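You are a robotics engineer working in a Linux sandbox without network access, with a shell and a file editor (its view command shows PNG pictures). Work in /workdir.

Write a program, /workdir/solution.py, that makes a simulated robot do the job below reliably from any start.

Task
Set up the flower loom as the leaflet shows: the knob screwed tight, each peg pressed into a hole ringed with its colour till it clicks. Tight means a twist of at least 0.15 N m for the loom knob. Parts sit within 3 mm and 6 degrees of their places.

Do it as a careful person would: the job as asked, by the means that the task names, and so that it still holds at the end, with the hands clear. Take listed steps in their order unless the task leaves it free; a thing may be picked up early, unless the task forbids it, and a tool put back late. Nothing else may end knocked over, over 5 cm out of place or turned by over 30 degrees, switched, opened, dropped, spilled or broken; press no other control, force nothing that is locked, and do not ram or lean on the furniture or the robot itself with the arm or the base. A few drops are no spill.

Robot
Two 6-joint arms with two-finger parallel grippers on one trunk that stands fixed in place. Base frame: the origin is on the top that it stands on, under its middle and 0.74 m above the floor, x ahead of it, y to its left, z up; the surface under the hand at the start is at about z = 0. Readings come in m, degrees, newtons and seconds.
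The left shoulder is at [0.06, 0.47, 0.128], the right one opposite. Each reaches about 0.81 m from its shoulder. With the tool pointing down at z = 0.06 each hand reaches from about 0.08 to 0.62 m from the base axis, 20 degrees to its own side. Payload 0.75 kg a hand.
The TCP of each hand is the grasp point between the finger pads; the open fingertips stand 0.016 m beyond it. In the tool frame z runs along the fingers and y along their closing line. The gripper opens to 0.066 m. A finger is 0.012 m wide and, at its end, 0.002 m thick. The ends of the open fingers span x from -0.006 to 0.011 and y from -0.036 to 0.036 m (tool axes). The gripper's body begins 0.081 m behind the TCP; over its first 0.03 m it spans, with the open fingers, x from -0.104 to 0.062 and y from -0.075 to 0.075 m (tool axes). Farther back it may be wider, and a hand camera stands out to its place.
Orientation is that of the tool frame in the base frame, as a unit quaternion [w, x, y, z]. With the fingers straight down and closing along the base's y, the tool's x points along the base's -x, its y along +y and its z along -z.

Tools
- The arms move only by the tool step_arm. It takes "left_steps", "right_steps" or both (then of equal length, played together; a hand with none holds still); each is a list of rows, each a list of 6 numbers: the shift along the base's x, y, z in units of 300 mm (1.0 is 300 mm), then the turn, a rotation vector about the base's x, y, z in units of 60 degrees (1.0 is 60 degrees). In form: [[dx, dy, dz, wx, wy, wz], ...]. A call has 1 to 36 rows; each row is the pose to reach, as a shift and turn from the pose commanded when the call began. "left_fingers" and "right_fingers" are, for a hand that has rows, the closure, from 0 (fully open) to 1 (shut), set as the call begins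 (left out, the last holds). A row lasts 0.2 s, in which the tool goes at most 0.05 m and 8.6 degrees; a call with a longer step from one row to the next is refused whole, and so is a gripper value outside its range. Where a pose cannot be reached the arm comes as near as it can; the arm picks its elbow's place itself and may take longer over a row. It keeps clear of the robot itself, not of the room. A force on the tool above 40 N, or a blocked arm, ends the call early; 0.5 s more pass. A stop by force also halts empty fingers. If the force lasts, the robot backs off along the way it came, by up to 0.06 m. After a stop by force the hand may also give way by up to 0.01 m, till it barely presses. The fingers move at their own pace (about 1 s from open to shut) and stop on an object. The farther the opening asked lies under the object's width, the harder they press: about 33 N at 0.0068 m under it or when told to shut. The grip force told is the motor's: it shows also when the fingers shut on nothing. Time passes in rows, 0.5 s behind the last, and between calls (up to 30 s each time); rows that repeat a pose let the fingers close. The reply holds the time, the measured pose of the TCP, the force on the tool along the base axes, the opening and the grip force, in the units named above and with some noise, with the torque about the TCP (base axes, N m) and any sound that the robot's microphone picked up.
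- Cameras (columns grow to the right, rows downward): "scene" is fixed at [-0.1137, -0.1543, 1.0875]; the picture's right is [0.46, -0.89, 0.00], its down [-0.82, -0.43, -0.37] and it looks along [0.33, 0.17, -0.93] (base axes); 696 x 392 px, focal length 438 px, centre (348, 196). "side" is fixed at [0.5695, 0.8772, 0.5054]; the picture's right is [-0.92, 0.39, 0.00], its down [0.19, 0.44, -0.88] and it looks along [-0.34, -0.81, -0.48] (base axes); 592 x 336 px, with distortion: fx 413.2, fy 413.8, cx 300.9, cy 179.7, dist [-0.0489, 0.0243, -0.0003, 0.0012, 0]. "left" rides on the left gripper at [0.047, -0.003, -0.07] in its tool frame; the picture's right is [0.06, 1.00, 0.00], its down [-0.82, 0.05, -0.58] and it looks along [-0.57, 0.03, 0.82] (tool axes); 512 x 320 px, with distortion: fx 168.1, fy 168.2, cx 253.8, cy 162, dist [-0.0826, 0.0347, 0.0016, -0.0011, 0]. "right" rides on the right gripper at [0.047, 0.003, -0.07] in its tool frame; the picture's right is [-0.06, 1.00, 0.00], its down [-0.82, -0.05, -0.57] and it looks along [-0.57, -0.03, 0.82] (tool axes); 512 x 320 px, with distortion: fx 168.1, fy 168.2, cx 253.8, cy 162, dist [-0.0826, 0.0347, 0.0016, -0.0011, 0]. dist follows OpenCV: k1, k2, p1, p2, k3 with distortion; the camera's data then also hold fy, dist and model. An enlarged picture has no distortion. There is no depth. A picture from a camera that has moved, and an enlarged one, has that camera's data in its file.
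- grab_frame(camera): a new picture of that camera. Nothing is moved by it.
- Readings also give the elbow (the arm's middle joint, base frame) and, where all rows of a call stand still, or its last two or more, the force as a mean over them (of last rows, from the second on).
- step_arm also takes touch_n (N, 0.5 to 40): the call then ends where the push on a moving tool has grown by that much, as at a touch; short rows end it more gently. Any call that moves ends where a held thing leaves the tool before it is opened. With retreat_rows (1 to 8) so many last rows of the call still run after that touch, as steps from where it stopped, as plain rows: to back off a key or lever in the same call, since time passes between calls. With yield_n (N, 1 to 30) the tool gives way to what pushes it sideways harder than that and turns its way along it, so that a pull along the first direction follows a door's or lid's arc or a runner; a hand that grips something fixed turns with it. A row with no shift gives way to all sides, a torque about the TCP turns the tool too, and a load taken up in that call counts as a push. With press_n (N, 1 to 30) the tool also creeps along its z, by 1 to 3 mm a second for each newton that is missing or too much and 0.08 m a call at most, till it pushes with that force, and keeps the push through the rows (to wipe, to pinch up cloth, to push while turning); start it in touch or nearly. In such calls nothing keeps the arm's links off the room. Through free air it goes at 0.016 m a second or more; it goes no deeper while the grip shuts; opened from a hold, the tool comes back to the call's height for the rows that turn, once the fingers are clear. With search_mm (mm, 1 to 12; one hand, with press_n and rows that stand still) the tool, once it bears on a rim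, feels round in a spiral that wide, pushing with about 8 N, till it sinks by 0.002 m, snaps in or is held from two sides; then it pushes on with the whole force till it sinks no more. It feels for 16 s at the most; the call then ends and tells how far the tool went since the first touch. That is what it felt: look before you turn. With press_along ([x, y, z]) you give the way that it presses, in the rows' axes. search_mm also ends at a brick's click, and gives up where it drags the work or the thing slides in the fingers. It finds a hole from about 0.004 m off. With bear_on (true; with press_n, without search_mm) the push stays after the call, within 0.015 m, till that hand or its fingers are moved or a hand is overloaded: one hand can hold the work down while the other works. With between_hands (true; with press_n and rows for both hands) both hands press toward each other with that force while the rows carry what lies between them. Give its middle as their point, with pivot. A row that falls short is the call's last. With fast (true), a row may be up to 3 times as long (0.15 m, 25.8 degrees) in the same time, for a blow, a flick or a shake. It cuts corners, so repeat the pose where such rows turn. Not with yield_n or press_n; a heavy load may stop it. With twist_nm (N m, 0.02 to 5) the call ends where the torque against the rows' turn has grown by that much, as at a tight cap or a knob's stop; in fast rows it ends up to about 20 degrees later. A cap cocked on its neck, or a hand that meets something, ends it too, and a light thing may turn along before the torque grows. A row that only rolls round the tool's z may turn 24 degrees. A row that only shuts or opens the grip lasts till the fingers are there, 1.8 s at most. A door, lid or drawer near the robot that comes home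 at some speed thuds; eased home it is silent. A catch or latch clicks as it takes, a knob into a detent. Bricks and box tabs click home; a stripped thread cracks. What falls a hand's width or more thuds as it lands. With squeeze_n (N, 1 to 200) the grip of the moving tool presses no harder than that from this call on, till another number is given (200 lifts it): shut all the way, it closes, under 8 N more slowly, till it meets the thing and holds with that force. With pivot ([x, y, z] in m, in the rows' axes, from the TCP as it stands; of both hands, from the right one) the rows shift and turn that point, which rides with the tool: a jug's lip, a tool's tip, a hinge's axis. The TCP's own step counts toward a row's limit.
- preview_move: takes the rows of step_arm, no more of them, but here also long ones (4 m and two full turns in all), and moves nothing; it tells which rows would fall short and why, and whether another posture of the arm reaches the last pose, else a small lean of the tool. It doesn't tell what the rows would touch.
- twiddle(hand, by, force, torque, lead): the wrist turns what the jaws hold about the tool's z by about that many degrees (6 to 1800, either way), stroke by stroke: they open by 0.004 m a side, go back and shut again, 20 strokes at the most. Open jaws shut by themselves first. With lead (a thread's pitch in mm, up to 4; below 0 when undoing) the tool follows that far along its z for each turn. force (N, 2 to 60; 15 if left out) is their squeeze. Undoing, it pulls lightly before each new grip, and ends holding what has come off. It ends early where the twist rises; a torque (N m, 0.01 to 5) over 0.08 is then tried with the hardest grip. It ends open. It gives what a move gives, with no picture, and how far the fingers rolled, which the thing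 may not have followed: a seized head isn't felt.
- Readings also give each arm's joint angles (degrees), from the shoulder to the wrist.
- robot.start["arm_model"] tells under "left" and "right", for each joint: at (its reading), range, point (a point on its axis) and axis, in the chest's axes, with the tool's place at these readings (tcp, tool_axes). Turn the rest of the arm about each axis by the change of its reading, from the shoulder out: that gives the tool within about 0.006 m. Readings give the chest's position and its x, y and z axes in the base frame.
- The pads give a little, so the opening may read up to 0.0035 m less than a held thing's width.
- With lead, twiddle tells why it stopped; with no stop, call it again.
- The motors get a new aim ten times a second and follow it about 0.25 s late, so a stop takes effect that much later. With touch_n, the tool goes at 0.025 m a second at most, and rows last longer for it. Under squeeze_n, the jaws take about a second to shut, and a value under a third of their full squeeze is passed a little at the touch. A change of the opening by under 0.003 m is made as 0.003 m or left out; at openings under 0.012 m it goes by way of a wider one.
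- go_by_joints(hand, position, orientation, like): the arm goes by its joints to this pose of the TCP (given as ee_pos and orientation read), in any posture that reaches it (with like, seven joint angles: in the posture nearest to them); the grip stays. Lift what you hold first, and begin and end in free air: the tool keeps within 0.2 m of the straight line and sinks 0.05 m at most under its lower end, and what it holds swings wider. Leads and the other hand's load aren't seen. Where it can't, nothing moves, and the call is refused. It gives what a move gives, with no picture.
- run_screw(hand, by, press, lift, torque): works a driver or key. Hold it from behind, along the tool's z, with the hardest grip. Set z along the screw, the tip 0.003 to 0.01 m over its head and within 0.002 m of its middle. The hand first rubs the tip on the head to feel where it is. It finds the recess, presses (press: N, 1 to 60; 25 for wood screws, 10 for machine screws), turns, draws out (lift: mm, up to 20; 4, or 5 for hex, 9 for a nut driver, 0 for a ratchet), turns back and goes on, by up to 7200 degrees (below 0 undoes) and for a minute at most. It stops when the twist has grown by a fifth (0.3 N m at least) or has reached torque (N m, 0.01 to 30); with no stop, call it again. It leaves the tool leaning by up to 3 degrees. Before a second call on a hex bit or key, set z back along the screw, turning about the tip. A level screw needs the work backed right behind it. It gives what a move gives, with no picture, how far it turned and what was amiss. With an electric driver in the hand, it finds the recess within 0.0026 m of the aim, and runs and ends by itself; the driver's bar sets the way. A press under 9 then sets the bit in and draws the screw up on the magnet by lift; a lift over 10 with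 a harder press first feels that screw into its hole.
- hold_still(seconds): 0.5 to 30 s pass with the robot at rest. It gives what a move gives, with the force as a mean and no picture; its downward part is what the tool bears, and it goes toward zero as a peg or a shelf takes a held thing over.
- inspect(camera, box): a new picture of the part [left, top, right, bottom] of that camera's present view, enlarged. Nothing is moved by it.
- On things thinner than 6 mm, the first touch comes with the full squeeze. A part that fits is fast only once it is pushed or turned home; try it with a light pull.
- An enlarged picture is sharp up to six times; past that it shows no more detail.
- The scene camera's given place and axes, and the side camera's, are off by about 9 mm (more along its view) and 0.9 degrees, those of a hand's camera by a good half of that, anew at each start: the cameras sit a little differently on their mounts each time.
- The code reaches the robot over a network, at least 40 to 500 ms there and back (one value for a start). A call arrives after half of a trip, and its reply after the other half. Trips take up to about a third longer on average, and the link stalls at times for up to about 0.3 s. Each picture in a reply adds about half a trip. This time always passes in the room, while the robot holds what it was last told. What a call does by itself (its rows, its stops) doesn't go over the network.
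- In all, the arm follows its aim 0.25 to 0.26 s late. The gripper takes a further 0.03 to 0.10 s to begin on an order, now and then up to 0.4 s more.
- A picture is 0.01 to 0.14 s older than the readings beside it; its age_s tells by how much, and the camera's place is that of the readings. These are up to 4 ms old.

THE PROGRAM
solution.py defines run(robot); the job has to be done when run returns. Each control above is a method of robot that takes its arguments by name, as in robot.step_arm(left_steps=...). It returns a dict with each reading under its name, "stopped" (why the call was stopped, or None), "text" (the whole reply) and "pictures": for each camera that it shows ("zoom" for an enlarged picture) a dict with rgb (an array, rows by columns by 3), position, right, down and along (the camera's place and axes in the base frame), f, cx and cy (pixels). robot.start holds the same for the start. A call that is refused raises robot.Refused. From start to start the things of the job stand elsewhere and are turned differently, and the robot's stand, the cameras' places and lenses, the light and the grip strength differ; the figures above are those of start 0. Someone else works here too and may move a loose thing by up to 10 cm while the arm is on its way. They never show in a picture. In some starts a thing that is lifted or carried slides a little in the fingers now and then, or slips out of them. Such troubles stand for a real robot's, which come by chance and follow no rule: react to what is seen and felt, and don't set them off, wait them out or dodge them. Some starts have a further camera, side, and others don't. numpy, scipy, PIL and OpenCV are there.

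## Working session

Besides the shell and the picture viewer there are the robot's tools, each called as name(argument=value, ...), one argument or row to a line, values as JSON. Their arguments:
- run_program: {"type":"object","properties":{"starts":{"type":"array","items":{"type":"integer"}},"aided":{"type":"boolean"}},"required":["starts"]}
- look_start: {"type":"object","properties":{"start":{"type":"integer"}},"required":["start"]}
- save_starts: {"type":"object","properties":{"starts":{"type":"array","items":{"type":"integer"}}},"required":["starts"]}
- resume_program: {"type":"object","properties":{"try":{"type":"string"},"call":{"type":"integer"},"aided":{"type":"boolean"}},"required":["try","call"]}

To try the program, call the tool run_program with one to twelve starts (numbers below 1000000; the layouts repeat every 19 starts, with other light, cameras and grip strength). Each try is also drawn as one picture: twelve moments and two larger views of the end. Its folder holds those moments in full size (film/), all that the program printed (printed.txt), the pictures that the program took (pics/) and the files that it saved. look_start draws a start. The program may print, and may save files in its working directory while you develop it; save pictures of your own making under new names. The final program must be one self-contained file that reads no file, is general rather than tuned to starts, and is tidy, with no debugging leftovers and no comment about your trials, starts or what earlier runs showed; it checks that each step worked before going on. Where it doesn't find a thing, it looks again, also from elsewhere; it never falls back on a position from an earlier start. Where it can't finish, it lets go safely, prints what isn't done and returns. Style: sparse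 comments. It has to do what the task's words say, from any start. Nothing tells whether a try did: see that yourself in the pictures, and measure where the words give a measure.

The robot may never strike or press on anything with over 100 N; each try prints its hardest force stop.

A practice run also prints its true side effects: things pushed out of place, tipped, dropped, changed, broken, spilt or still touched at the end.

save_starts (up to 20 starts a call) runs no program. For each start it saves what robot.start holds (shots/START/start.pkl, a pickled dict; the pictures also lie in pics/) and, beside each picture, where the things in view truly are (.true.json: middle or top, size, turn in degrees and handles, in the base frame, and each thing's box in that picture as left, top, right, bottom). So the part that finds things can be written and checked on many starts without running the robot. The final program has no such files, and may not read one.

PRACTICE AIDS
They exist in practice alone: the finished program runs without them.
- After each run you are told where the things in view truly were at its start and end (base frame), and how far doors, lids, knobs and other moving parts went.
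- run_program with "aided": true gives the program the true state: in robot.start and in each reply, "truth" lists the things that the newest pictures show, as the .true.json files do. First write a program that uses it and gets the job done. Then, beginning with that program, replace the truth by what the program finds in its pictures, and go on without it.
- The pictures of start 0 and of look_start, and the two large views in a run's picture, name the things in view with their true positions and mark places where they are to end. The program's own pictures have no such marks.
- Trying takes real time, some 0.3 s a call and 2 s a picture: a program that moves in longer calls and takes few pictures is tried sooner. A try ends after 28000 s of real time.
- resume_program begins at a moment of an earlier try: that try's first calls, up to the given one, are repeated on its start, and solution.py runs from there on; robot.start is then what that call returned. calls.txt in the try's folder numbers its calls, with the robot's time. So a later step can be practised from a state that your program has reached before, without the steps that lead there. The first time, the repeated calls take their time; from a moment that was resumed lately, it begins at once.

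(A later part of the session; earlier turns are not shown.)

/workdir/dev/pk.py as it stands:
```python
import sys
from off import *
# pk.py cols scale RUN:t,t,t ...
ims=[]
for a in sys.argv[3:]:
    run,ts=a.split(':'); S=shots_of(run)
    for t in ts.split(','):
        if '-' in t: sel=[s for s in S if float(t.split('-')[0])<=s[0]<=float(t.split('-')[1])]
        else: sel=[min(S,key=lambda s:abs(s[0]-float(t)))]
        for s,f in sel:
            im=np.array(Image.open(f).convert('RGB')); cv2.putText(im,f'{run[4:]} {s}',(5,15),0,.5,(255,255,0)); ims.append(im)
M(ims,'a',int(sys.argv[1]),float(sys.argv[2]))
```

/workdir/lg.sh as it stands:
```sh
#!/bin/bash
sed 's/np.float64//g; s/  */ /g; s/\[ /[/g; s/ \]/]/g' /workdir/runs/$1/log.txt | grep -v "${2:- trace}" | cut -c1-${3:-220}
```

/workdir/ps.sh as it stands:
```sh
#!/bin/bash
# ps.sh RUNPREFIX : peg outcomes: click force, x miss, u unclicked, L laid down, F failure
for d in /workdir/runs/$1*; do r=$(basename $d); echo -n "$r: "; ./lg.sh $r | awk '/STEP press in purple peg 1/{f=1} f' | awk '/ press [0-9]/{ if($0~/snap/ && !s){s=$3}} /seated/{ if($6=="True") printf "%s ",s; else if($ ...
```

View /workdir/runs/053_start39/film.png

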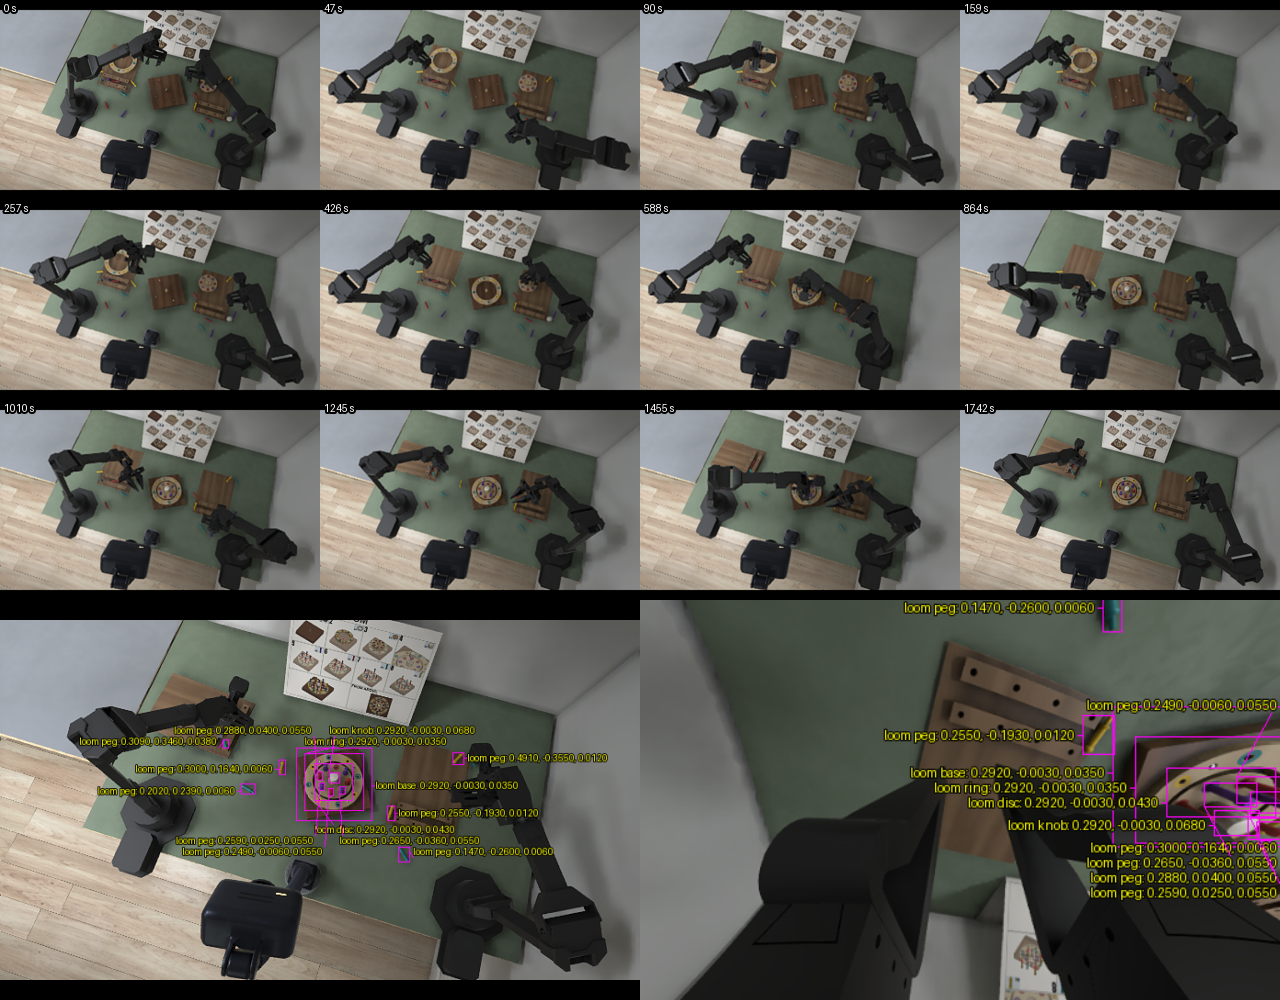

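```bash
cd /workdir; ./ps.sh 053; ./lg.sh 053_start39 | awk '$1<330' | grep -v "set_on\|in hand" | cut -c1-130; ./lg.sh 053_start39 | awk '/STEP press in red peg 1/{f=1} f' | grep "pegs\|plan\|hover\|take b\|FAIL\|STOP\|STEP" | cut -c1-260 | head -40
```

```text
053_start39: 7 xxx7 xxx7 7 FFF4 xx7 L4 FFFF
053_start40: 4 4 x4 4 4 7 x10 4 7 4 L7 xxx10 4 L7 4 7 
053_start41: 4 L7 7 7 L7 u u (P)4 LLL4 4 7 4 u (P)4 7 7 L7 
053_start42: 7 7 L7 10 13 4 4 x10 4 L7 7 x10 4 x7 4 4 
053_start44: 7 x10 x7 7 7 L7 7 x7 4 L4 x7 4 7 7 7 L7 
053_start45: 7 7 LF7 F7 7 4 7 4 7 7 xxx10 4 4 7 x4 7 
 0.0 STEP look round
 173.8 join [-11.9 4.5 -4. 0. 0. 2.] [-0.1 1.3] [-0. -0.5 1.4]
 173.8 stock [4, 4, 4, 4] [232.5 -403.3 14.9]
 173.8 saved look_round_173 call 92
 173.8 STEP put on the ring
 211.0 base left 2 [289. -0.4 -2.3] 27.39 0.95
 219.3 studied ring [408.2 321. 20.2] 0.21 0.1
 225.4 FAILED Lost('the ring is not where it was')
 231.2 STEP look round
 291.4 stock [4, 4, 4, 4] [232.1 -404. 12.3]
 291.4 saved look_round_291 call 140
 291.4 STEP put on the ring
 328.1 base left 2 [288.9 -0.3 -2.4] 27.37 0.95
1191.0 STEP press in red peg 1
1199.2 pegs red [259.8 315.4 12.5] [21. -97.8 -0.2] before 1
1199.2 plan red ends 54.0 -2.81 [3. 1.7 18.4 2. 40.] tool z [-0. 0.2 -100.]
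1210.4 hover [-0.7 -0. -0.] [20.8 -97.8 1.5]
1228.7 STOPPED step_arm stopped in row 22 (left hand): the arm was blocked (hand on something outside); the commanded pose is now the measured one
1228.7 FAILED Stopped('the left arm was stopped: stopped in row 22 (left hand): the arm was blocked (hand on something outside); the commanded pose is now the measured one')
1257.0 STEP press in red peg 1
1263.5 pegs red [362.2 363.5 20.3] [99.6 5.6 -7.4] teal [304.9 361.9 24.5] [43.4 80.5 -40.4] before 1
1263.5 plan red shaft 24.0 4.0 [7.6 40. 37. 5.2 40.] tool z [-7.4 -0.4 -99.7]
1268.9 hover [-0.3 0. -0.1] [99.3 5.7 -10.8]
1280.3 take blocked [0.4 -2. -8.1]
1280.3 FAILED Failed('the fingers did not get to the peg')
1285.3 STEP press in red peg 1
1292.0 pegs red [362.8 362.9 19.6] [99.7 3.4 -7.1] before 1
1292.0 plan red shaft 18.0 3.0 [4.6 40. 39.3 0.5 40.] tool z [-7.9 42. -90.4]
1296.3 hover [-0.1 1.8 -0.1] [99.6 -2.3 -8.8]
1309.7 STOPPED step_arm stopped in row 5 (left hand): the force on the tool changed by as much as was asked; the commanded pose now lies on the row's line, as far along as the tool got
1311.3 take blocked [-1.6 -0.2 -15.7]
1311.3 FAILED Failed('the fingers did not get to the peg')
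1317.4 STEP press in red peg 1
1324.8 pegs red [319.4 -175.4 9.4] [62.7 75.4 -19.6] before 1
1324.8 plan red shaft 24.0 3.52 [7.6 24.2 33.9 0.6 40.] tool z [3.7 -28.1 -95.9]
1329.3 hover [0.2 -0.3 -0.] [63.2 74.5 -21.6]
1399.1 STEP press in red peg 2
1408.9 pegs red [192.8 -288.9 6.4] [25.4 96.7 1.1] teal [141.5 -258.8 7.5] [68.7 72.7 0.6] before 2
1408.9 plan red shaft 24.0 4.0 [7.6 6. 28.5 1.6 40.] tool z [0.3 1.1 -100.]
1413.4 hover [0.4 0.3 -0.1] [25.6 96.7 -0.9]
1498.5 STEP press in red peg 3
1506.4 pegs red [103.8 318. 5.8] [74.2 67. 1.] before 1
1506.4 plan red ends 60.0 0.4 [6. 40. 40. 1.1 19.3] tool z [-16.7 19.8 -96.6]
1511.5 hover [0.4 0.6 -0.1] [74.2 67. 0.5]
1537.1 STEP press in red peg 3
1543.6 pegs red [144.7 225.8 5.3] [93.9 34.4 0.5] teal [197.2 239.7 5.2] [-24.3 -96.9 -2.8] before 2
1543.6 plan red shaft 24.0 4.0 [7.6 40. 27.6 1.5 40.] tool z [0.5 0.2 -100.]
1550.2 hover [0.3 0.9 -0.] [93.9 34.3 -0.8]
1622.9 STEP press in red peg 4
1631.2 pegs red [364.9 368.6 19.7] [99.6 -4.8 -6.9] before 1
1631.2 plan red shaft 18.0 3.0 [4.6 40. 40. 0.6 40.] tool z [-8.3 -41.9 -90.4]
1636.7 hover [-0. 0. -0.1] [99.4 -6.3 -9.3]
1653.5 STOPPED step_arm stopped in row 5 (left hand): the force on the tool changed by as much as was asked; the commanded pose now lies on the row's line, as far along as the tool got
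```

```bash
cd /workdir; ./lg.sh 053_start39 | awk '$1>1195 && $1<1260' | cut -c1-200; python3 dev/pk.py 3 0.8 053_start39:219.3,225.4,1195-1265
```

```text
1199.2 pegs red [259.8 315.4 12.5] [21. -97.8 -0.2] before 1
1199.2 plan red ends 54.0 -2.81 [3. 1.7 18.4 2. 40.] tool z [-0. 0.2 -100.]
1210.4 hover [-0.7 -0. -0.] [20.8 -97.8 1.5]
1220.1 take peg [-0.4 0. -1.1] width 41.6 [-0.8 0.4 -0.1]
1228.7 STOPPED step_arm stopped in row 22 (left hand): the arm was blocked (hand on something outside); the commanded pose is now the measured one
1228.7 FAILED Stopped('the left arm was stopped: stopped in row 22 (left hand): the arm was blocked (hand on something outside); the commanded pose is now the measured one')
1247.3 released [0.7 -1.2 -0.3] heard: snap
1257.0 STEP press in red peg 1
```

View /workdir/v/a.png

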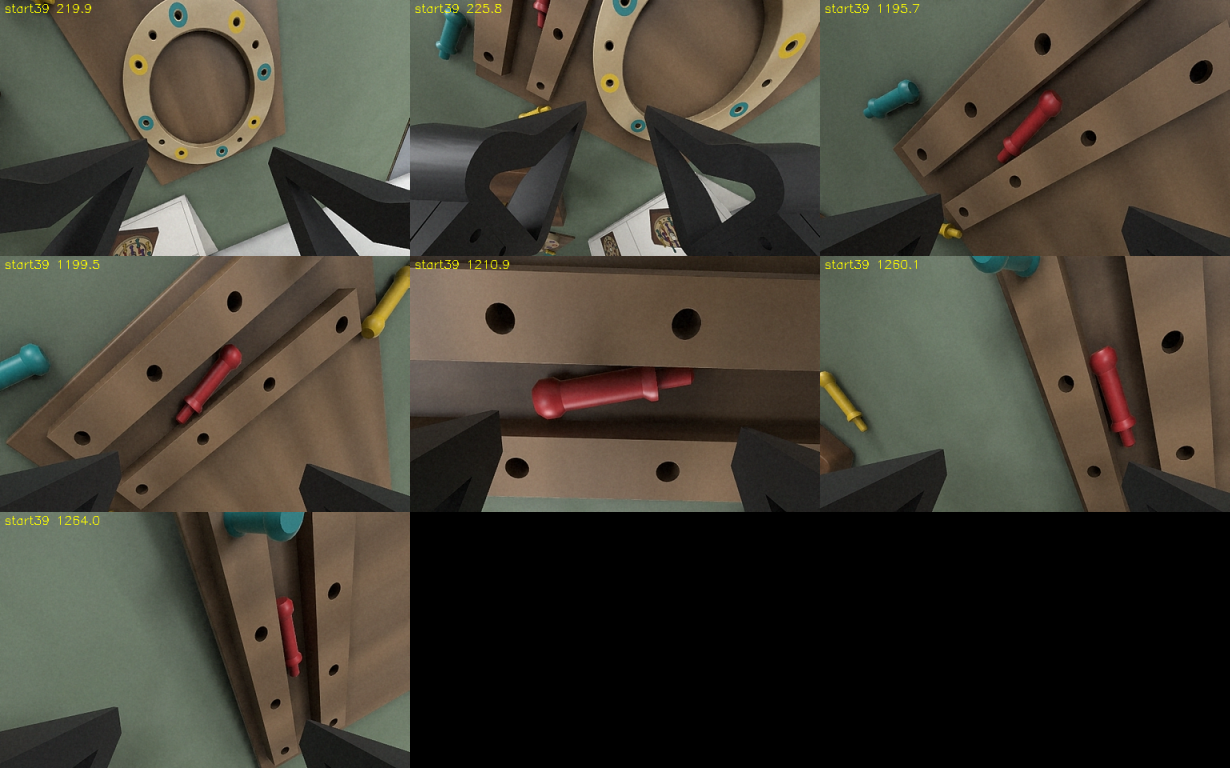

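```bash
cd /workdir; for d in runs/03[5-9]_* runs/04[0-8]_* runs/05[03]_*; do [ -f $d/log.txt ] || continue; ./lg.sh $(basename $d) | tr -d '[]' | awk -v r=$(basename $d) '/ pegs /{pg=$4" "$5" "$6} / plan /{k=$4; w=$6; h=$8; op=$5; z=$14" "$15} /take peg/{ if(k=="ends" && h<6){printf "%s t=%s at %s op %s worth %s hard %s width %s\n",r,$1,pg,op,w,h,$8}; k=""}'; done; echo; for d in runs/03[5-9]_* runs/04[0-8]_* runs/05[03]_*; do [ -f $d/log.txt ] || continue; ./lg.sh $(basename $d) | tr -d '[]' | awk '/ plan /{k=$4; h=$8} /take peg/{ if(k=="ends" && h>=6){printf "%s ",$8}; k=""}'; done
```

```text
037_start3 t=981.3 at 231. 346.3 11.8 op 60.0 worth 0.0 hard 4.4 width 46.2
038_start1 t=863.6 at 260.7 314.4 12.6 op 54.0 worth -2.91 hard 1.6 width 46.2
038_start4 t=1253.6 at 216.8 294.7 11.7 op 58.0 worth -4.75 hard 0.8 width 46.8
038_start5 t=1263.0 at 266.8 -220.1 12.1 op 54.0 worth -0.83 hard 2.2 width 46.9
038_start5 t=1725.4 at 265.7 389.7 13.7 op 58.0 worth -1.49 hard 1.5 width 46.5
038_start5 t=1906.2 at 302.6 -350.9 12.3 op 60.0 worth 0.28 hard 3.8 width 46.9
041_start11 t=1495.5 at 264.5 267.7 13.7 op 60.0 worth -1.98 hard 2.5 width 46.1
041_start12 t=915.9 at 218.4 -387.2 11.8 op 58.0 worth -3.17 hard 1.1 width 46.8
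041_start19 t=547.6 at 302.5 242.6 11.9 op 60.0 worth 0.5 hard 4.3 width 46.8
041_start19 t=960.9 at 282. 406.5 12.2 op 60.0 worth -0.5 hard 4.1 width 46.2
041_start21 t=1534.8 at 214.9 257.3 6.7 op 60.0 worth 1.0 hard 5.7 width 46.7
041_start28 t=1658.6 at 273.7 366.4 13. op 58.0 worth -1.47 hard 1.5 width 46.8
042_start13 t=1475.0 at 317.1 373.5 13.8 op 60.0 worth 0.0 hard 5. width 46.9
042_start14 t=500.3 at 228.2 -366. 11. op 58.0 worth -2.36 hard 1.7 width 46.8
042_start14 t=1685.0 at 252.4 314.5 11.9 op 60.0 worth -0.19 hard 3.9 width 46.8
042_start15 t=1521.1 at 266.8 282. 12.2 op 54.0 worth -0.58 hard 2.4 width 46.8
042_start16 t=590.7 at 212.1 295.4 12.3 op 58.0 worth -4.75 hard 0.8 width 46.2
042_start16 t=1581.9 at 162.3 188.9 6.5 op 60.0 worth 1.0 hard 5.9 width 46.9
042_start17 t=1700.0 at 269.7 277.1 13. op 58.0 worth -4.03 hard 0.9 width 46.8
042_start18 t=1540.1 at 313.1 275.6 12.4 op 60.0 worth 0.5 hard 4.6 width 46.9
043_start20 t=1047.8 at 260.3 314.7 13.2 op 54.0 worth -2.84 hard 1.7 width 46.1
043_start22 t=598.1 at 262.5 -374.4 11.8 op 60.0 worth 0.0 hard 4.5 width 46.8
043_start22 t=943.0 at 231.2 345.6 13. op 60.0 worth 0.0 hard 4.2 width 46.2
043_start22 t=1131.5 at 231. 345.4 12.7 op 60.0 worth -1.87 hard 2.1 width 46.8
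043_start23 t=1436.1 at 221.6 292. 11. op 58.0 worth -3.85 hard 1.1 width 46.7
043_start25 t=958.7 at 264.3 276.7 12.6 op 58.0 worth -4.3 hard 0.7 width 46.8
043_start27 t=1466.2 at 213.4 -443.4 5.3 op 60.0 worth -0.1 hard 4.4 width 46.7
048_start38 t=624.0 at 300.6 242.9 11.5 op 60.0 worth 0.5 hard 4.4 width 46.8
048_start38 t=945.1 at 276.4 408.4 11.6 op 60.0 worth -0.91 hard 3.7 width 46.0
048_start38 t=1639.2 at 254.3 -241.3 12.2 op 60.0 worth -1.61 hard 1.9 width 46.8
048_start43 t=1490.8 at 268.4 -221.4 12.1 op 54.0 worth -0.88 hard 2.1 width 46.8
048_start43 t=2038.8 at 265.9 395.2 12.7 op 54.0 worth -0.48 hard 2.5 width 46.8
050_start51 t=1784.3 at 317.9 371.6 12.6 op 60.0 worth 0.0 hard 5.2 width 46.7
050_start55 t=1809.0 at 270.1 277.3 12.2 op 58.0 worth -2.79 hard 1.2 width 46.8
050_start57 t=834.7 at 300.8 242.4 11.8 op 60.0 worth 0.5 hard 4.4 width 46.8
050_start57 t=1118.0 at 278.3 408. 12.2 op 60.0 worth -1.1 hard 5. width 46.2
050_start57 t=1882.2 at 254.2 -242.2 12.8 op 58.0 worth -1.5 hard 2. width 46.8
050_start62 t=1319.4 at 268.4 -219.1 11.3 op 54.0 worth -0.96 hard 2. width 46.7
050_start62 t=1700.4 at 267.5 395.2 13.9 op 54.0 worth -0.67 hard 2.3 width 46.7
050_start62 t=1865.4 at 304. -351.8 12.5 op 60.0 worth 0.36 hard 3.9 width 47.0
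050_start66 t=1622.7 at 270.6 372.1 12.2 op 58.0 worth -2.0 hard 2.5 width 46.8
053_start39 t=1220.1 at 259.8 315.4 12.5 op 54.0 worth -2.81 hard 1.7 width 41.6
053_start40 t=1762.2 at 265.8 252.8 12.5 op 58.0 worth -1.89 hard 1.6 width 46.7
053_start41 t=611.0 at 262.7 -372.7 11.7 op 60.0 worth 0.0 hard 4.3 width 46.7
053_start41 t=876.4 at 230.7 346.7 12.5 op 60.0 worth 0.0 hard 4.2 width 46.1
053_start41 t=1171.5 at 230.6 346.3 12.8 op 60.0 worth -2.25 hard 1.7 width 46.7
053_start41 t=1216.4 at 272.7 352.1 12.5 op 60.0 worth 0.38 hard 3.9 width 46.7
053_start42 t=1407.8 at 217. 294.7 11.9 op 54.0 worth -4.33 hard 0.9 width 46.8
053_start44 t=978.0 at 263.3 276.1 11.9 op 58.0 worth -4.58 hard 0.6 width 46.7

46.8 46.8 46.9 46.8 46.6 54.7 46.8 46.8 46.7 46.8 46.8 46.7 46.8 46.8 46.7 46.8 46.8 46.6 46.8 46.7 46.9 46.8 46.7 46.7 46.8 46.7 46.7 46.8 46.7 
```

```bash
cd /workdir; for r in 39 40 44 45; do echo $r; ./lg.sh 053_start$r | tr -d '[]' | awk '/peg in hand/{a=$5; g=$6" "$7" "$8" -> "$13" "$14" "$15} /follow/{f=$3" "$4" "$5} /feel/{fe=$3" "$4" "$5} /seated/{ if($5=="False"||m) printf "  %s %s %s%s follow %s | grip %s | feel %s %s\n",$1,a,$3,$4,f,g,fe,$5; m=($5=="False")}'; done
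```

```text
39
  927.8 right disc6 follow 0.1 0.2 0.3 | grip 4. 0.6 7.5 -> 2.5 0.7 10.3 | feel 0.8 2.2 10.3 False
  941.8 right disc6 follow 0.1 -0.2 0.2 | grip 3.3 0.6 8.3 -> 2.1 0.7 10.8 | feel 1.7 1.4 9.9 False
  958.6 right disc6 follow 0. 0.2 0.1 | grip 2.9 0.6 9. -> 2.3 0.7 10.2 | feel 0.7 1.2 9.1 False
  977.6 right disc6 follow -0.1 -0. -0.2 | grip 2.7 0.7 9.4 -> 2.4 0.7 10. | feel -1.2 -0. 7.1 True
  1062.4 left disc2 follow 0.2 0. -0.2 | grip 3.2 0. 6.9 -> 2.4 0.2 8.9 | feel 1.4 -4.5 12.1 False
  1070.8 left disc2 follow 0.2 0. 0.2 | grip 2.9 0.1 7.5 -> 2.1 0.2 9.3 | feel 1.4 -3. 11.4 False
  1079.1 left disc2 follow -0. -0.1 0.1 | grip 2.6 0.1 8. -> 2.6 0.2 8.4 | feel 1. -2.2 11.3 False
  1098.5 left disc2 follow -0.1 0.1 0. | grip 2.6 0.1 8.2 -> 2.6 0.1 8.3 | feel 0.7 0.7 8.6 True
  1462.5 left disc5 follow -0.2 0.1 -0.2 | grip 6. 0.2 6.8 -> 5.2 0.2 8.5 | feel 2.1 -2.6 11. False
  1470.7 left disc5 follow 0.2 -0. 0.2 | grip 5.6 0.1 7.3 -> 4.4 0.1 9.7 | feel 0.3 -2.3 11. False
  1493.2 left disc5 follow -0.1 -0.1 0.3 | grip 5.1 0. 7.9 -> 5.3 0.1 8.3 | feel 0.6 -1.7 10. True
40
  926.8 left disc2 follow 0.1 0.1 -0.1 | grip 3.1 -0.4 6.6 -> 3.3 -0.5 6.2 | feel 1.7 -1.3 11.3 False
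  945.7 left disc2 follow 0.1 -0.1 0.1 | grip 3.1 -0.5 6.5 -> 2.9 -0.5 6.7 | feel -0.4 -0.5 8.4 True
  1230.9 left disc5 follow 0.3 0.1 -0.1 | grip 4.9 -0.4 7.6 -> 2.9 -0.6 10.6 | feel 1.7 -4. 11.6 False
  1249.5 left disc5 follow -0.1 -0.1 0.2 | grip 4. -0.6 8.3 -> 3.2 -0.6 10. | feel -0.4 -0.2 9.5 True
  1637.3 left ring2 follow 0.1 0.1 0.3 | grip 4.1 -0.4 6.8 -> 4. -0.5 7.1 | feel 0.3 -1.6 10.4 False
  1643.8 left ring2 follow 0. 0. 0.2 | grip 4.1 -0.5 6.9 -> 3.9 -0.5 7.1 | feel 2.3 -1. 11.1 False
  1650.2 left ring2 follow -0.2 -0.3 -0. | grip 4. -0.5 6.9 -> 3.8 -0.5 7.2 | feel 2.8 -2.6 11. False
  1668.7 left ring2 follow -0.1 0.2 0. | grip 3.9 -0.5 7. -> 3.7 -0.5 7.2 | feel 0.2 -1.1 9.5 True
44
  708.3 right disc4 follow 0.2 -0.1 -0.2 | grip 4.7 0.3 7.5 -> 3.8 0.2 9.3 | feel 1.7 2.2 10.9 False
  727.4 right disc4 follow 0.1 0. -0.1 | grip 4.3 0.3 7.9 -> 3.7 0.1 9.3 | feel 0.3 3.1 9.9 True
  793.7 right disc2 follow -0.2 0.2 -0. | grip 4.6 0.4 8.6 -> 3.5 0.3 11.1 | feel -0.2 2.4 11.5 False
  810.0 right disc2 follow -0.1 -0.2 0.1 | grip 4.1 0.4 9.3 -> 3.6 0.3 10.8 | feel 0.1 1. 9.1 True
  1191.3 left disc7 follow 0.3 0.2 0.3 | grip 2.7 0.4 7.7 -> 2.2 0.6 9. | feel 0.1 -2.5 11.5 False
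  1213.0 left disc7 follow -0.2 0. 0. | grip 2.5 0.6 8.1 -> 2.1 0.6 9.2 | feel -0.3 -0.3 8.2 True
  1439.2 right ring6 follow 0.4 0. -0.1 | grip 1.5 0.3 7.5 -> 0.7 0. 9.5 | feel 1.9 3.4 12.2 False
  1458.1 right ring6 follow -0. -0.3 0.2 | grip 1.2 0.1 8.1 -> -0.6 0.1 11.2 | feel 0.5 1.1 8.8 True
45
  1700.0 left ring2 follow 0.6 -0.6 0.1 | grip 5. -0.1 8.7 -> 4.7 -0.1 9.5 | feel -0.6 -1.5 11. False
  1708.2 left ring2 follow 0.1 -0.2 -0. | grip 5. -0.1 9. -> 4.5 -0.1 9.9 | feel 0.3 -1.2 10.3 False
  1719.6 left ring2 follow -0.1 0. -0.1 | grip 4.8 -0.1 9.2 -> 5.1 -0.1 8.9 | feel 1.6 -0.8 11.5 False
  1742.3 left ring2 follow -0.1 -0.2 0.2 | grip 5. -0.1 9.1 -> 5.1 -0. 8.9 | feel 0.7 -0.6 9.1 True
  2036.8 left ring1 follow -0.1 -0.1 0. | grip 4. -0.1 6.9 -> 5. -0.2 5.4 | feel 0.9 0.2 10.3 False
  2056.9 left ring1 follow 0.1 -0. -0. | grip 4.5 -0.2 6.5 -> 5.1 -0.2 5.2 | feel -0. 0.6 9.4 True
```

```bash
cd /workdir; ls; wc -l src/*; cat build.sh final.sh; ls runs 2>/dev/null | tail -20
```

```text
build.sh
dev
final.sh
hand.pk
ks.sh
lg.sh
mont.py
pic.py
pics
ps.sh
res.sh
runs
shots
sm.sh
solution.py
src
start0
v
   137 src/a_base.py
   139 src/b_view.py
   236 src/c_parts.py
   315 src/d_arm.py
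    92 src/e_room.py
    45 src/f_calib.py
   257 src/g_find.py
   249 src/h_job.py
   380 src/i_steps.py
   354 src/j_pegs.py
   121 src/k_run.py
  2325 total
#!/bin/bash
# build.sh [dev files...]
cd /workdir; cat src/*.py > solution.py
for f in "$@"; do cat dev/$f.py >> solution.py; done
python3 -c "import ast;ast.parse(open('solution.py').read())"; wc -l solution.py
#!/bin/bash
# final.sh : build solution.py without the development lines
cd /workdir; cat src/*.py | grep -v '^ *\(note\|explain\)(' | grep -v '#dev$' > solution.py
python3 -c "import ast;ast.parse(open('solution.py').read())"; python3 -m pyflakes solution.py 2>/dev/null; wc -l solution.py; grep -n 'note(\|checkpoint\|explain(\|debug' solution.py; md5sum solution.py
048_start32
048_start36
048_start38
048_start43
048_start47
049_start29
050_start48
050_start51
050_start55
050_start57
050_start62
050_start66
051_start62
052_start62
053_start39
053_start40
053_start41
053_start42
053_start44
053_start45
```

```bash
cd /workdir; cat src/j_pegs.py
```

```text
# ---------------------------------------------------------------- pegs

PIN, HEAD = 11 * MM, 4.5 * MM
LEANS = np.array([15, 25, 35, 43]) * DEG
Grasp = namedtuple('Grasp', 'worth room peg T opening kind')


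def head_grasp(lean):
    """The hand, in the frame of a peg that it holds from behind by the head."""
    R = rot([0, -lean, 0])
    return pose(R, UP * HEAD - R @ PADS)


def head_touch(lean):
    """The shut hand, in the frame of a peg on whose head it presses."""
    R = rot([0, -lean, 0])
    return pose(R, -R @ (CORNER - [1.5 * MM, 0, 0]))


def spun(T, x=(1, 0, 0)):
    """The same peg, with its frame's x towards that direction."""
    return pose(axes(x, T[:3, 2]), T[:3, 3])


def peg_grasps(P, lean):
    """Ways to take a peg, as (drawback, hand's pose, opening, gap to the peg, kind); the drawbacks count like mm of room."""
    axis, ways = P[:3, 2], []
    if abs(axis[2]) > .7:
        top = P if axis[2] < 0 else PEG.at(PEG.middle(P), -axis)
        for yaw, opening in itertools.product(np.arange(12) * np.pi / 6, (26, 19)):
            ways.append((0, spun(top, polar(1, yaw)) @ head_grasp(lean), opening, opening / 2 - 6, 'head' if axis[2] < 0 else 'any'))
    if abs(axis[2]) < .85:
        down = axes(UP, axis)[:, 0] * -1
        for flip, roll, lean, s, depth, (opening, aside) in itertools.product(
                (1, -1), (0, 12, -12, 25, -25), (0, 15, -15, 30, -30), (25, 22.5, 16, 30), (4.5, 3),
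                ((24, 0), (18, 0), (14, 0), (18, 2.5), (18, -2.5), (13, .7), (13, -.7))):
            R = axes(-axis * flip, rot(axis * roll * DEG) @ down)
            tip = apply(P, UP * s * MM) + R @ [0, aside * MM, depth * MM]
            R = R @ rot([0, lean * DEG, 0])
            fit = flip > 0 and 22 < s < 26 and lean > -20
            drawback = abs(roll) / 25 + abs(lean) / 25 + abs(s - 25) / 8 + (4.5 - depth) / 2 + abs(aside) / 5 + (lean < 0 if fit else 2.5)
            ways.append((drawback, pose(R, tip - R @ TIP), opening, opening / 2 - abs(aside) - 4.4, 'shaft' if fit else 'any'))
        for flip, skew, lean, aside, (opening, ahead) in itertools.product(
                (1, -1), (0, 7, -7, 14, -14), (0, 15, -15, 28, -28), (0, 2, -2), ((60, 0), (54, 0), (58, 3), (58, -3))):
            R = axes(np.cross(axis * flip, down), down) @ rot(UP * skew * DEG)
            tip = PEG.middle(P) + R @ [aside * MM, ahead * MM, (4 - abs(lean) / 20) * MM]
            R = R @ rot([0, lean * DEG, 0])
            drawback = 3 + abs(lean) / 25 + abs(aside) / 4 + abs(skew) / 14
            ways.append((drawback, pose(R, tip - R @ TIP), opening, opening / 2 - abs(ahead) - 24, 'ends'))
    return ways


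class Pegger(Fitter):
    def holes(self, colour):
        """The empty holes of a colour, as (wheel, number)."""
        return [(wheel, k) for wheel in self.wheels for k in np.flatnonzero(wheel.tints == colour) if (wheel, k) not in self.seated]

    def peg_seat(self, hole, yaw=0.):
        wheel, k = hole
        return pose(rot(UP * yaw) @ DOWN, apply(self.wheels[wheel].T, wheel.holes[k]) + UP * (PEG.length - PIN))

    def plan_hole(self, arm, holes, grasps):
        """One of the holes, the peg's turn in it and the number of the first of the grasps that serves."""
        for hole in sorted(holes, key=lambda hole: dist(self.peg_seat(hole)[:2, 3], arm.shoulder[:2])):
            blocks = self.obstacles(self.seated.get(hole))
            facing = np.arctan2(*(self.peg_seat(hole)[:3, 3] - arm.shoulder)[1::-1])
            for margin, (k, G), swing in itertools.product((9 * DEG, 3 * DEG), enumerate(grasps), (0, 20, -20, 40, -40, 70, -70)):
                T = self.peg_seat(hole, facing + swing * DEG) @ G
                if all(arm.ik(shifted(T, UP * h), margin) is not None for h in (0, .06)) and clearance(hand_at(T, 24 * MM), blocks) > 3 * MM:
                    return hole, facing + swing * DEG, k
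        raise Failed(f'the {arm.name} hand cannot reach the hole')

    def lean_for(self, arm, colour):
        return LEANS[self.plan_hole(arm, self.holes(colour), [head_grasp(lean) for lean in LEANS])[2]]

    def note_peg(self, peg):
        """Enters a peg as loose, or as standing in its hole."""
        for hole in self.holes(peg.colour):
            if dist(peg.middle, PEG.middle(self.peg_seat(hole))) < 7 * MM and peg.T[2, 2] < -.95:
                peg.T, self.seated[hole] = self.peg_seat(hole), peg
                return
        self.pegs.append(peg)

    def study_pegs(self, arm, place, radius=.06):
        """Looks at a place from two sides and takes the pegs there anew; returns those seen well."""
        views = self.views_round(arm, place, radius, 2, 24 * DEG, .1 + radius)
        self.trays = [fit_tray(T, views) for T in self.trays]
        levels = np.array([10, 26] + [48, 34] * bool(dist(place[:2], self.base[:2, 3]) < PLATE + radius)) * MM

        def inside(peg):
            away = dist(peg.middle[:2], place[:2])
            clear = all(view.clear(peg.middle, 14 * MM * view.scale(peg.middle)) and view.steepness(peg.middle) > .6 for view in views)
            return away < .02 or away < radius and clear

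        old = sorted(filter(inside, self.pegs), key=lambda peg: dist(peg.middle, place))
        rest, new = [peg for peg in self.pegs if peg not in old], []
        for colour in COLOURS:
            known = [peg for peg in old if peg.colour == colour]
            for T in find_pegs(self.peg_shots(views, colour, rest), (.02, .02, .01, 1, .4), [peg.T for peg in known], levels):
                peg = Thing(PEG, T, colour)
                peg.inherit(known)
                if inside(peg) or all(dist(other.middle, peg.middle) > .03 for other in rest if other.colour == colour):
                    new.append(peg)
        self.pegs = rest
        note('pegs', *[f'{p.colour} {p.middle * 1e3} {p.T[:3, 2] * 100}' for p in new], 'before', len(old))
        for peg in new:
            self.note_peg(peg)
        return [peg for peg in new if inside(peg) and peg in self.pegs]

    def trace_peg(self, peg, T, views, give, reaches=(6 * MM, 2 * MM), search=0.):
        shots = self.peg_shots(views, peg.colour, [other for other in self.pegs if other is not peg])
        start = PEG.slid(T, *shots[0], search) if search else T
        for k, (view, mask) in enumerate(shots):
            cover = PEG.cover(view, start)
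            shots[k] = view, touching(mask | cover & (view.score(peg.colour) > .55), cover)
        T, overlap = PEG.trace(start, shots, give, reaches)
        if overlap < .55 or dist(PEG.middle(T), PEG.middle(start)) > .018:
            raise Failed(f'a {peg.colour} peg is not where it should be')
        return T

    def peg_in_hand(self, arm, view=None):
        """Measures the grip. One picture tells little of the distance, so that counts in part unless the peg has visibly slid."""
        self.check_hold(arm)
        view = view or arm.look(PEG.middle(arm.T @ arm.grip), .03)
        grip = inv(arm.T) @ self.trace_peg(arm.held, arm.T @ arm.grip, [view], (2 * MM, 2 * MM, 2 * MM, .15, .15), (8 * MM, 2 * MM))
        held, eye = apply(inv(arm.grip), PADS) * UP, arm.mount[:3, 3]
        moved, ray = apply(grip, held) - apply(arm.grip, held), unit(PADS - eye)
        note('peg in hand', arm.name, apply(arm.grip, UP * HEAD) * 1e3, arm.grip[:3, 2] * 100, '->', apply(grip, UP * HEAD) * 1e3, grip[:3, 2] * 100, 'across', dist(np.cross(moved, ray), 0) * 1e3)
        if dist(np.cross(moved, ray), 0) < 1.8 * MM:
            grip = shifted(grip, -.7 * (moved @ ray) * unit(PEG.middle(grip) - eye))
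        arm.grip = grip

    def plan_peg(self, arm, peg):
        """The grasp with the most room for the fingers, other than those tried; loose pegs nearby give way a little."""
        close = lambda blocks: [block for block in blocks if block.gaps(peg.middle[None])[0] < .2]
        grounds, stands = close(self.grounds()), close(self.stands())
        floors = [block for block in grounds if block.half[0] > .09]
        loose = close(block for other in self.pegs if other is not peg for block in other.blocks())
        firm = close(self.room() + [block for thing in self.things() if thing not in self.pegs for block in thing.blocks()])
        firm += [block for block in grounds if block not in floors]
        skin = apply(peg.T, np.vstack([polar(r, np.arange(12) * np.pi / 6, s) for s, r in PEG.outline]))
        lift = np.clip(min(block.gaps(skin).min() for block in grounds), -3 * MM, 3 * MM)
        floors = [Block(shifted(inv(block.back), UP * lift), block.half + [2 * MM, 2 * MM, 0]) for block in floors]
        lean = self.lean_for(arm, peg.colour) if abs(peg.T[2, 2]) > .7 and self.holes(peg.colour) else 0
        ways = [(drawback + 2.5 * sum(dist(difference(G, T)[3:], 0) < 20 * DEG for T in peg.tried), G, *way)
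                for drawback, G, *way in peg_grasps(peg.T, lean)]
        best = Grasp(-20, -20, peg, None, 0, '')
        for drawback, G, opening, gap, kind in sorted(ways, key=lambda way: way[0] - min(way[3], 4)):
            if min(gap, 4) - drawback <= best.worth:
                break
            balls = hand_at(G, opening * MM)
            hard, soft, floor, berth = (clearance(balls, blocks) / MM for blocks in (firm, loose, floors, stands))
            room = min(gap, 4, hard, 3 * hard - 3, soft + 1, 3 * floor + 3, berth - 6)
            if room - drawback > best.worth and all(arm.ik(T, 4 * DEG) is not None for T in (G, backed(G, .045), shifted(G, UP * .05))):
                best = Grasp(room - drawback, room, peg, G, opening * MM, kind)
                debug = np.array([gap, hard, soft, floor, berth])  #dev
        note('plan', peg.colour, best.kind, best.opening * 1e3, best.worth, *([debug, 'tool z', best.T[:3, 2] * 100] if best.kind else []))
        return best

    def take_peg(self, arm, grasp):
        peg, opening, kind = grasp.peg, grasp.opening, grasp.kind
        if not kind:
            raise Failed(f'a {peg.colour} peg is out of reach')
        peg.tried.append(grasp.T)
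        self.move(arm, backed(grasp.T, .04), opening=opening, rest=3)
        T = self.trace_peg(peg, peg.T, [arm.look(peg.middle, .035)], (4 * MM, 4 * MM, .15 * MM, .1, .02))
        note('hover', (PEG.middle(T) - peg.middle) * 1e3, T[:3, 2] * 100)
        G, peg.T = T @ inv(peg.T) @ grasp.T, T
        widths = dict(shaft=(5, 12.5), head=(6, 13), ends=(41, 50), any=(3, 13))[kind]
        self.take(arm, peg, G, opening, widths, 14 * MM, 1.3 * MM if opening > 20 * MM else .9 * MM, 14 if kind == 'ends' else 200)
        arm.line(shifted(arm.T, (-peg.T[:3, 2] if kind == 'head' else UP) * .04), .06)
        self.check_hold(arm)

    def lay_peg_down(self, arm):
        axis = arm.grip[:3, 2]
        arm.held.visits, arm.held.tried = 0, []
        self.lay_down(arm, min(np.arange(-40, 41, 2) * DEG, key=lambda lean: abs((rot([0, lean, 0]) @ axis)[2]) + abs(lean) / 20))

    def meetings(self, giver, lean):
        """Poses of the peg in which it can pass from hand to hand, the best first."""
        taker, key = self.other(giver), (giver.name, lean)
        if key not in self.known_meetings:
            options = []
            for x, y, z, yaw, dip, spin in itertools.product((.18, .26, .34), (.02, .1, .18), (.13, .17), range(0, 141, 20),
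                                                             (20, 35, 50, 65), (-50, -25, 0, 25, 50)):
                axis = polar(np.cos(dip * DEG), yaw * DEG * giver.side, -np.sin(dip * DEG))
                P = pose(rot(axis * spin * DEG) @ axes(-UP, axis), np.array([x, y * giver.side, z]) - axis * 25 * MM)
                postures = [giver.ik(P @ pose(axes([0, 0, -1], [1, 0, 0]), UP * 25 * MM)), taker.ik(P @ head_grasp(lean))]
                if all(q is not None and q[4] > 38 * DEG for q in postures):
                    cost = sum(.5 * abs(q[3]) + .2 * abs(q[5]) + .5 * abs(q[4] - 80 * DEG) + 30 * (arm.stretch(q) - .37) ** 2 for arm, q in zip((giver, taker), postures))
                    options.append((cost + 8 * z - 5 * min(dist(P[:2, 3], self.base[:2, 3]), .17), P))
            self.known_meetings[key] = [P for _, P in sorted(options, key=lambda option: option[0])]
        return self.known_meetings[key]

    def plan_meeting(self, giver, lean):
        taker, blocks = self.other(giver), self.obstacles()
        grip = spun(giver.grip, UP)
        for P in self.meetings(giver, lean)[9 * (self.setbacks % 4):]:
            T, G = P @ inv(grip), P @ head_grasp(lean)
            given = [self.fits(giver, backed(T, gap), .02, blocks) for gap in (0, .04)]
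            taken = [self.fits(taker, backed(G, gap), .02, blocks) for gap in (-.005, .045)]
            if all(q is not None and q[4] > 30 * DEG for q in given + taken):
                if between(giver.balls(given[0])[HAND_BODY], taker.balls(taken[0])[HAND_BODY]) > 10 * MM:
                    return T
        raise Failed('the hands cannot meet')

    def pass_peg(self, giver):
        """The other hand takes the peg, which this one holds by its shaft, by the head."""
        taker, peg = self.other(giver), giver.held
        lean = self.lean_for(taker, peg.colour)
        self.move(giver, self.plan_meeting(giver, lean), rest=3)
        self.peg_in_hand(giver)
        bare = apply(inv(giver.grip), [11.5 * MM, 0, 0])[2]
        if abs(giver.grip[0, 2]) < .75 or bare < 10.5 * MM:
            raise Failed('a peg lies badly in the fingers')
        peg.T = giver.T @ spun(giver.grip, UP)
        sides = [peg.T @ head_grasp(lean) @ pose(p=(.008, y, -.045)) for y in (.03, -.03, 0)]
        self.move(taker, next((T for T in sides if self.fits(taker, T, .02, self.obstacles()) is not None), sides[-1]), opening=26 * MM, rest=3)
        views = [taker.look(peg.middle, .03)]
        T = peg.T  #dev
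        peg.T = self.trace_peg(peg, peg.T, views, (6 * MM, 6 * MM, 6 * MM, .04, .04), (4 * MM, 2 * MM), 14 * MM)
        note('taker sees', apply(inv(T), peg.T[:3, 3]) * 1e3, T[:3, :3].T @ peg.T[:3, 2] * 100)
        T = peg.T  #dev
        taker.line(backed(peg.T @ head_grasp(lean), .035), rest=0)
        taker.glide(backed(peg.T @ head_grasp(lean), .02), rest=3)
        views.append(taker.look(peg.middle, .03))
        peg.T = self.trace_peg(peg, peg.T, views, (3 * MM, 3 * MM, 3 * MM, .04, .04), (3 * MM, 1.5 * MM))
        note('taker sees', apply(inv(T), peg.T[:3, 3]) * 1e3, T[:3, :3].T @ peg.T[:3, 2] * 100)
        G = backed(peg.T @ head_grasp(lean), np.clip(13.5 * MM - bare, 0, 2.5 * MM))
        self.take(taker, peg, G, 26 * MM, (min(giver.clasp / MM + 1.8, 9.5) if self.setbacks < 2 else 6, 13), 9 * MM, lead=False)
        giver.held = None
        giver.fingers(26 * MM)
        giver.line(backed(giver.T, .04))
        return taker

    def push_in(self, arm, T):
        """Feels the held peg's pin into its hole and pushes it towards the hand's pose T; False if it met the rim."""
        pin, width = apply(arm.grip, UP * PEG.length), arm.width
        height = lambda: (apply(arm.T, pin) - apply(T, pin))[2]
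        deeper = lambda: shifted(T, UP * max(height() - 3 * MM, 0))
        arm.line_up(shifted(T, UP * (PIN + 4 * MM)), -UP, MM, pin)
        arm.line(shifted(T, UP * (PIN - 4 * MM)), .03)
        note('  feel', (apply(arm.T, pin) - apply(T, pin)) * 1e3, arm.force, arm.heard)
        for force, limit in ((2, 10.2), (4, 9.5), (7, 7.5), (10, 5.5), (13, 5.5)):
            if height() > limit * MM:
                return False
            if arm.press(deeper(), force):
                return arm.press(deeper(), max(force, 7))
            if height() < -2 * MM or arm.width < width - .6 * MM:
                break
            note('  at', height() * 1e3)
        return True

    def stands_in(self, arm, seat):
        """Looks whether the held peg stands in its hole; where it cannot be made out, the feel counts."""
        view = arm.look(PEG.middle(seat), .035)
        try:
            T = self.trace_peg(arm.held, shifted(seat, UP * 4 * MM), [view], (.3 * MM, .3 * MM, 5 * MM, .03, .03), (9 * MM, 2 * MM))
        except Failed:
            return True
        arm.grip, off = inv(arm.T) @ T, T[:3, 3] - seat[:3, 3]
        note('stands', off * 1e3, T[:3, 2] * 100)
        return off[2] < 7.5 * MM and dist(off[:2], 0) < 5 * MM and T[2, 2] < -.98

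    def seat_peg(self, arm):
        peg = arm.held
        self.peg_in_hand(arm)
        if arm.grip[2, 2] < .6:
            raise Failed('a peg lies badly in the fingers')
        hole, yaw, _ = self.plan_hole(arm, self.holes(peg.colour), [inv(spun(arm.grip))])
        over = lambda height: shifted(self.peg_seat(hole, yaw), UP * height) @ inv(spun(arm.grip))
        self.move(arm, over(PIN + .047), rest=3)
        self.follow_loom(arm.look(apply(self.peg_seat(hole), UP * PEG.length), .07))
        for aside in GROPING[:8]:
            arm.glide(over(PIN + .022), .06, rest=3)
            view = arm.look(apply(self.peg_seat(hole), UP * 18 * MM), .045)
            self.follow_loom(view, .8)
            self.peg_in_hand(arm, view)
            arm.heard = ''
            inside = self.push_in(arm, shifted(over(0), aside))
            peg.clicked = arm.clicked
            note('seated', hole[0].name, hole[1], inside, peg.clicked)
            if peg.clicked or inside and self.stands_in(arm, self.peg_seat(hole)):
                self.pegs.remove(peg)
                self.seated[hole], peg.presses, arm.grip = peg, 0, inv(arm.T) @ self.peg_seat(hole)
                self.release(arm, 24 * MM)
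                peg.clicked = arm.clicked
                return
            arm.line(shifted(arm.T, UP * .014), .06, rest=0)
        raise Failed('a peg does not go into its hole')

    def unseat(self, hole):
        """Takes a peg for loose again, unless a closer look finds it standing in its hole."""
        peg = self.seated.pop(hole)
        self.pegs.append(peg)
        self.study_pegs(self.by_reach(peg.middle)[0], peg.middle)
        raise Failed(f'a {peg.colour} peg does not seem to be in its hole')

    def check_peg(self, hole, views):
        peg = self.seated[hole]
        points = apply(peg.T, np.vstack([polar(2.5 * MM, np.arange(4) * np.pi / 2, s * MM) for s in (2, 6, 12)]))
        shares = [(view.sample(view.score(peg.colour), view.project(points)) > 1).mean() for view in views if view.clear(points[0])]
        note('check', hole[0].name, hole[1], np.array(shares) * 100)
        if max(shares, default=1) < .4:
            self.unseat(hole)

    def press_home(self, hole):
        """Presses a peg that has not clicked yet with the shut fingertips."""
        peg, touches = self.seated[hole], [head_touch(lean) for lean in LEANS]
        arm = self.by_reach(peg.middle)[0]
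        _, yaw, k = self.plan_hole(arm, [hole], touches)
        over = lambda height: shifted(self.peg_seat(hole, yaw), UP * height) @ touches[k]
        self.move(arm, over(.05), opening=OPEN, rest=3)
        view = arm.look(peg.middle, .06)
        self.follow_loom(view, .8)
        self.check_peg(hole, [view])
        arm.glide(over(.025), opening=0)
        arm.line_up(over(.012), -UP, MM)
        arm.heard, peg.presses = '', peg.presses + 1
        arm.line(over(MM), .03)
        for force in (5, 10, 15, 19, 23)[:2 + peg.presses]:
            clicked = arm.press(over(MM), force)
            felt = (arm.T - over(0))[2, 3] > -5 * MM
            if clicked or not felt:
                break
        arm.line(shifted(arm.T, UP * .04))
        arm.fingers(24 * MM)
        peg.clicked = arm.clicked
        if not (peg.clicked or felt):
            self.unseat(hole)

    def fit_peg(self, colour):
        """Puts in one peg of that colour; one that lies awkwardly, or in its way, is only laid down elsewhere."""
        loose = [peg for peg in self.pegs if peg.colour == colour]
        if not loose:
            raise Lost(f'no loose {colour} peg was found')
        peg = min(loose, key=lambda peg: (peg.visits, -peg.middle[2]))
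        arm, place = self.by_reach(peg.middle)[0], peg.middle
        peg.visits += 1
        found = [peg for peg in self.study_pegs(arm, place) if peg.colour == colour]
        if not found:
            return self.study_pegs(arm, place, .13)
        peg = min(found, key=lambda peg: dist(peg.middle, place))
        grasp = self.plan_peg(arm, peg)
        if grasp.room < .5:
            beside = [other for other in self.pegs if other is not peg and between(peg.balls(), other.balls()) < 12 * MM]
            grasp = max([grasp] + [self.plan_peg(arm, other) for other in beside], key=lambda grasp: grasp.room)
        self.take_peg(arm, grasp)
        if grasp.peg.colour == colour and grasp.kind in ('head', 'shaft'):
            self.seat_peg(arm if grasp.kind == 'head' else self.pass_peg(arm))
        else:
            self.lay_peg_down(arm)
```

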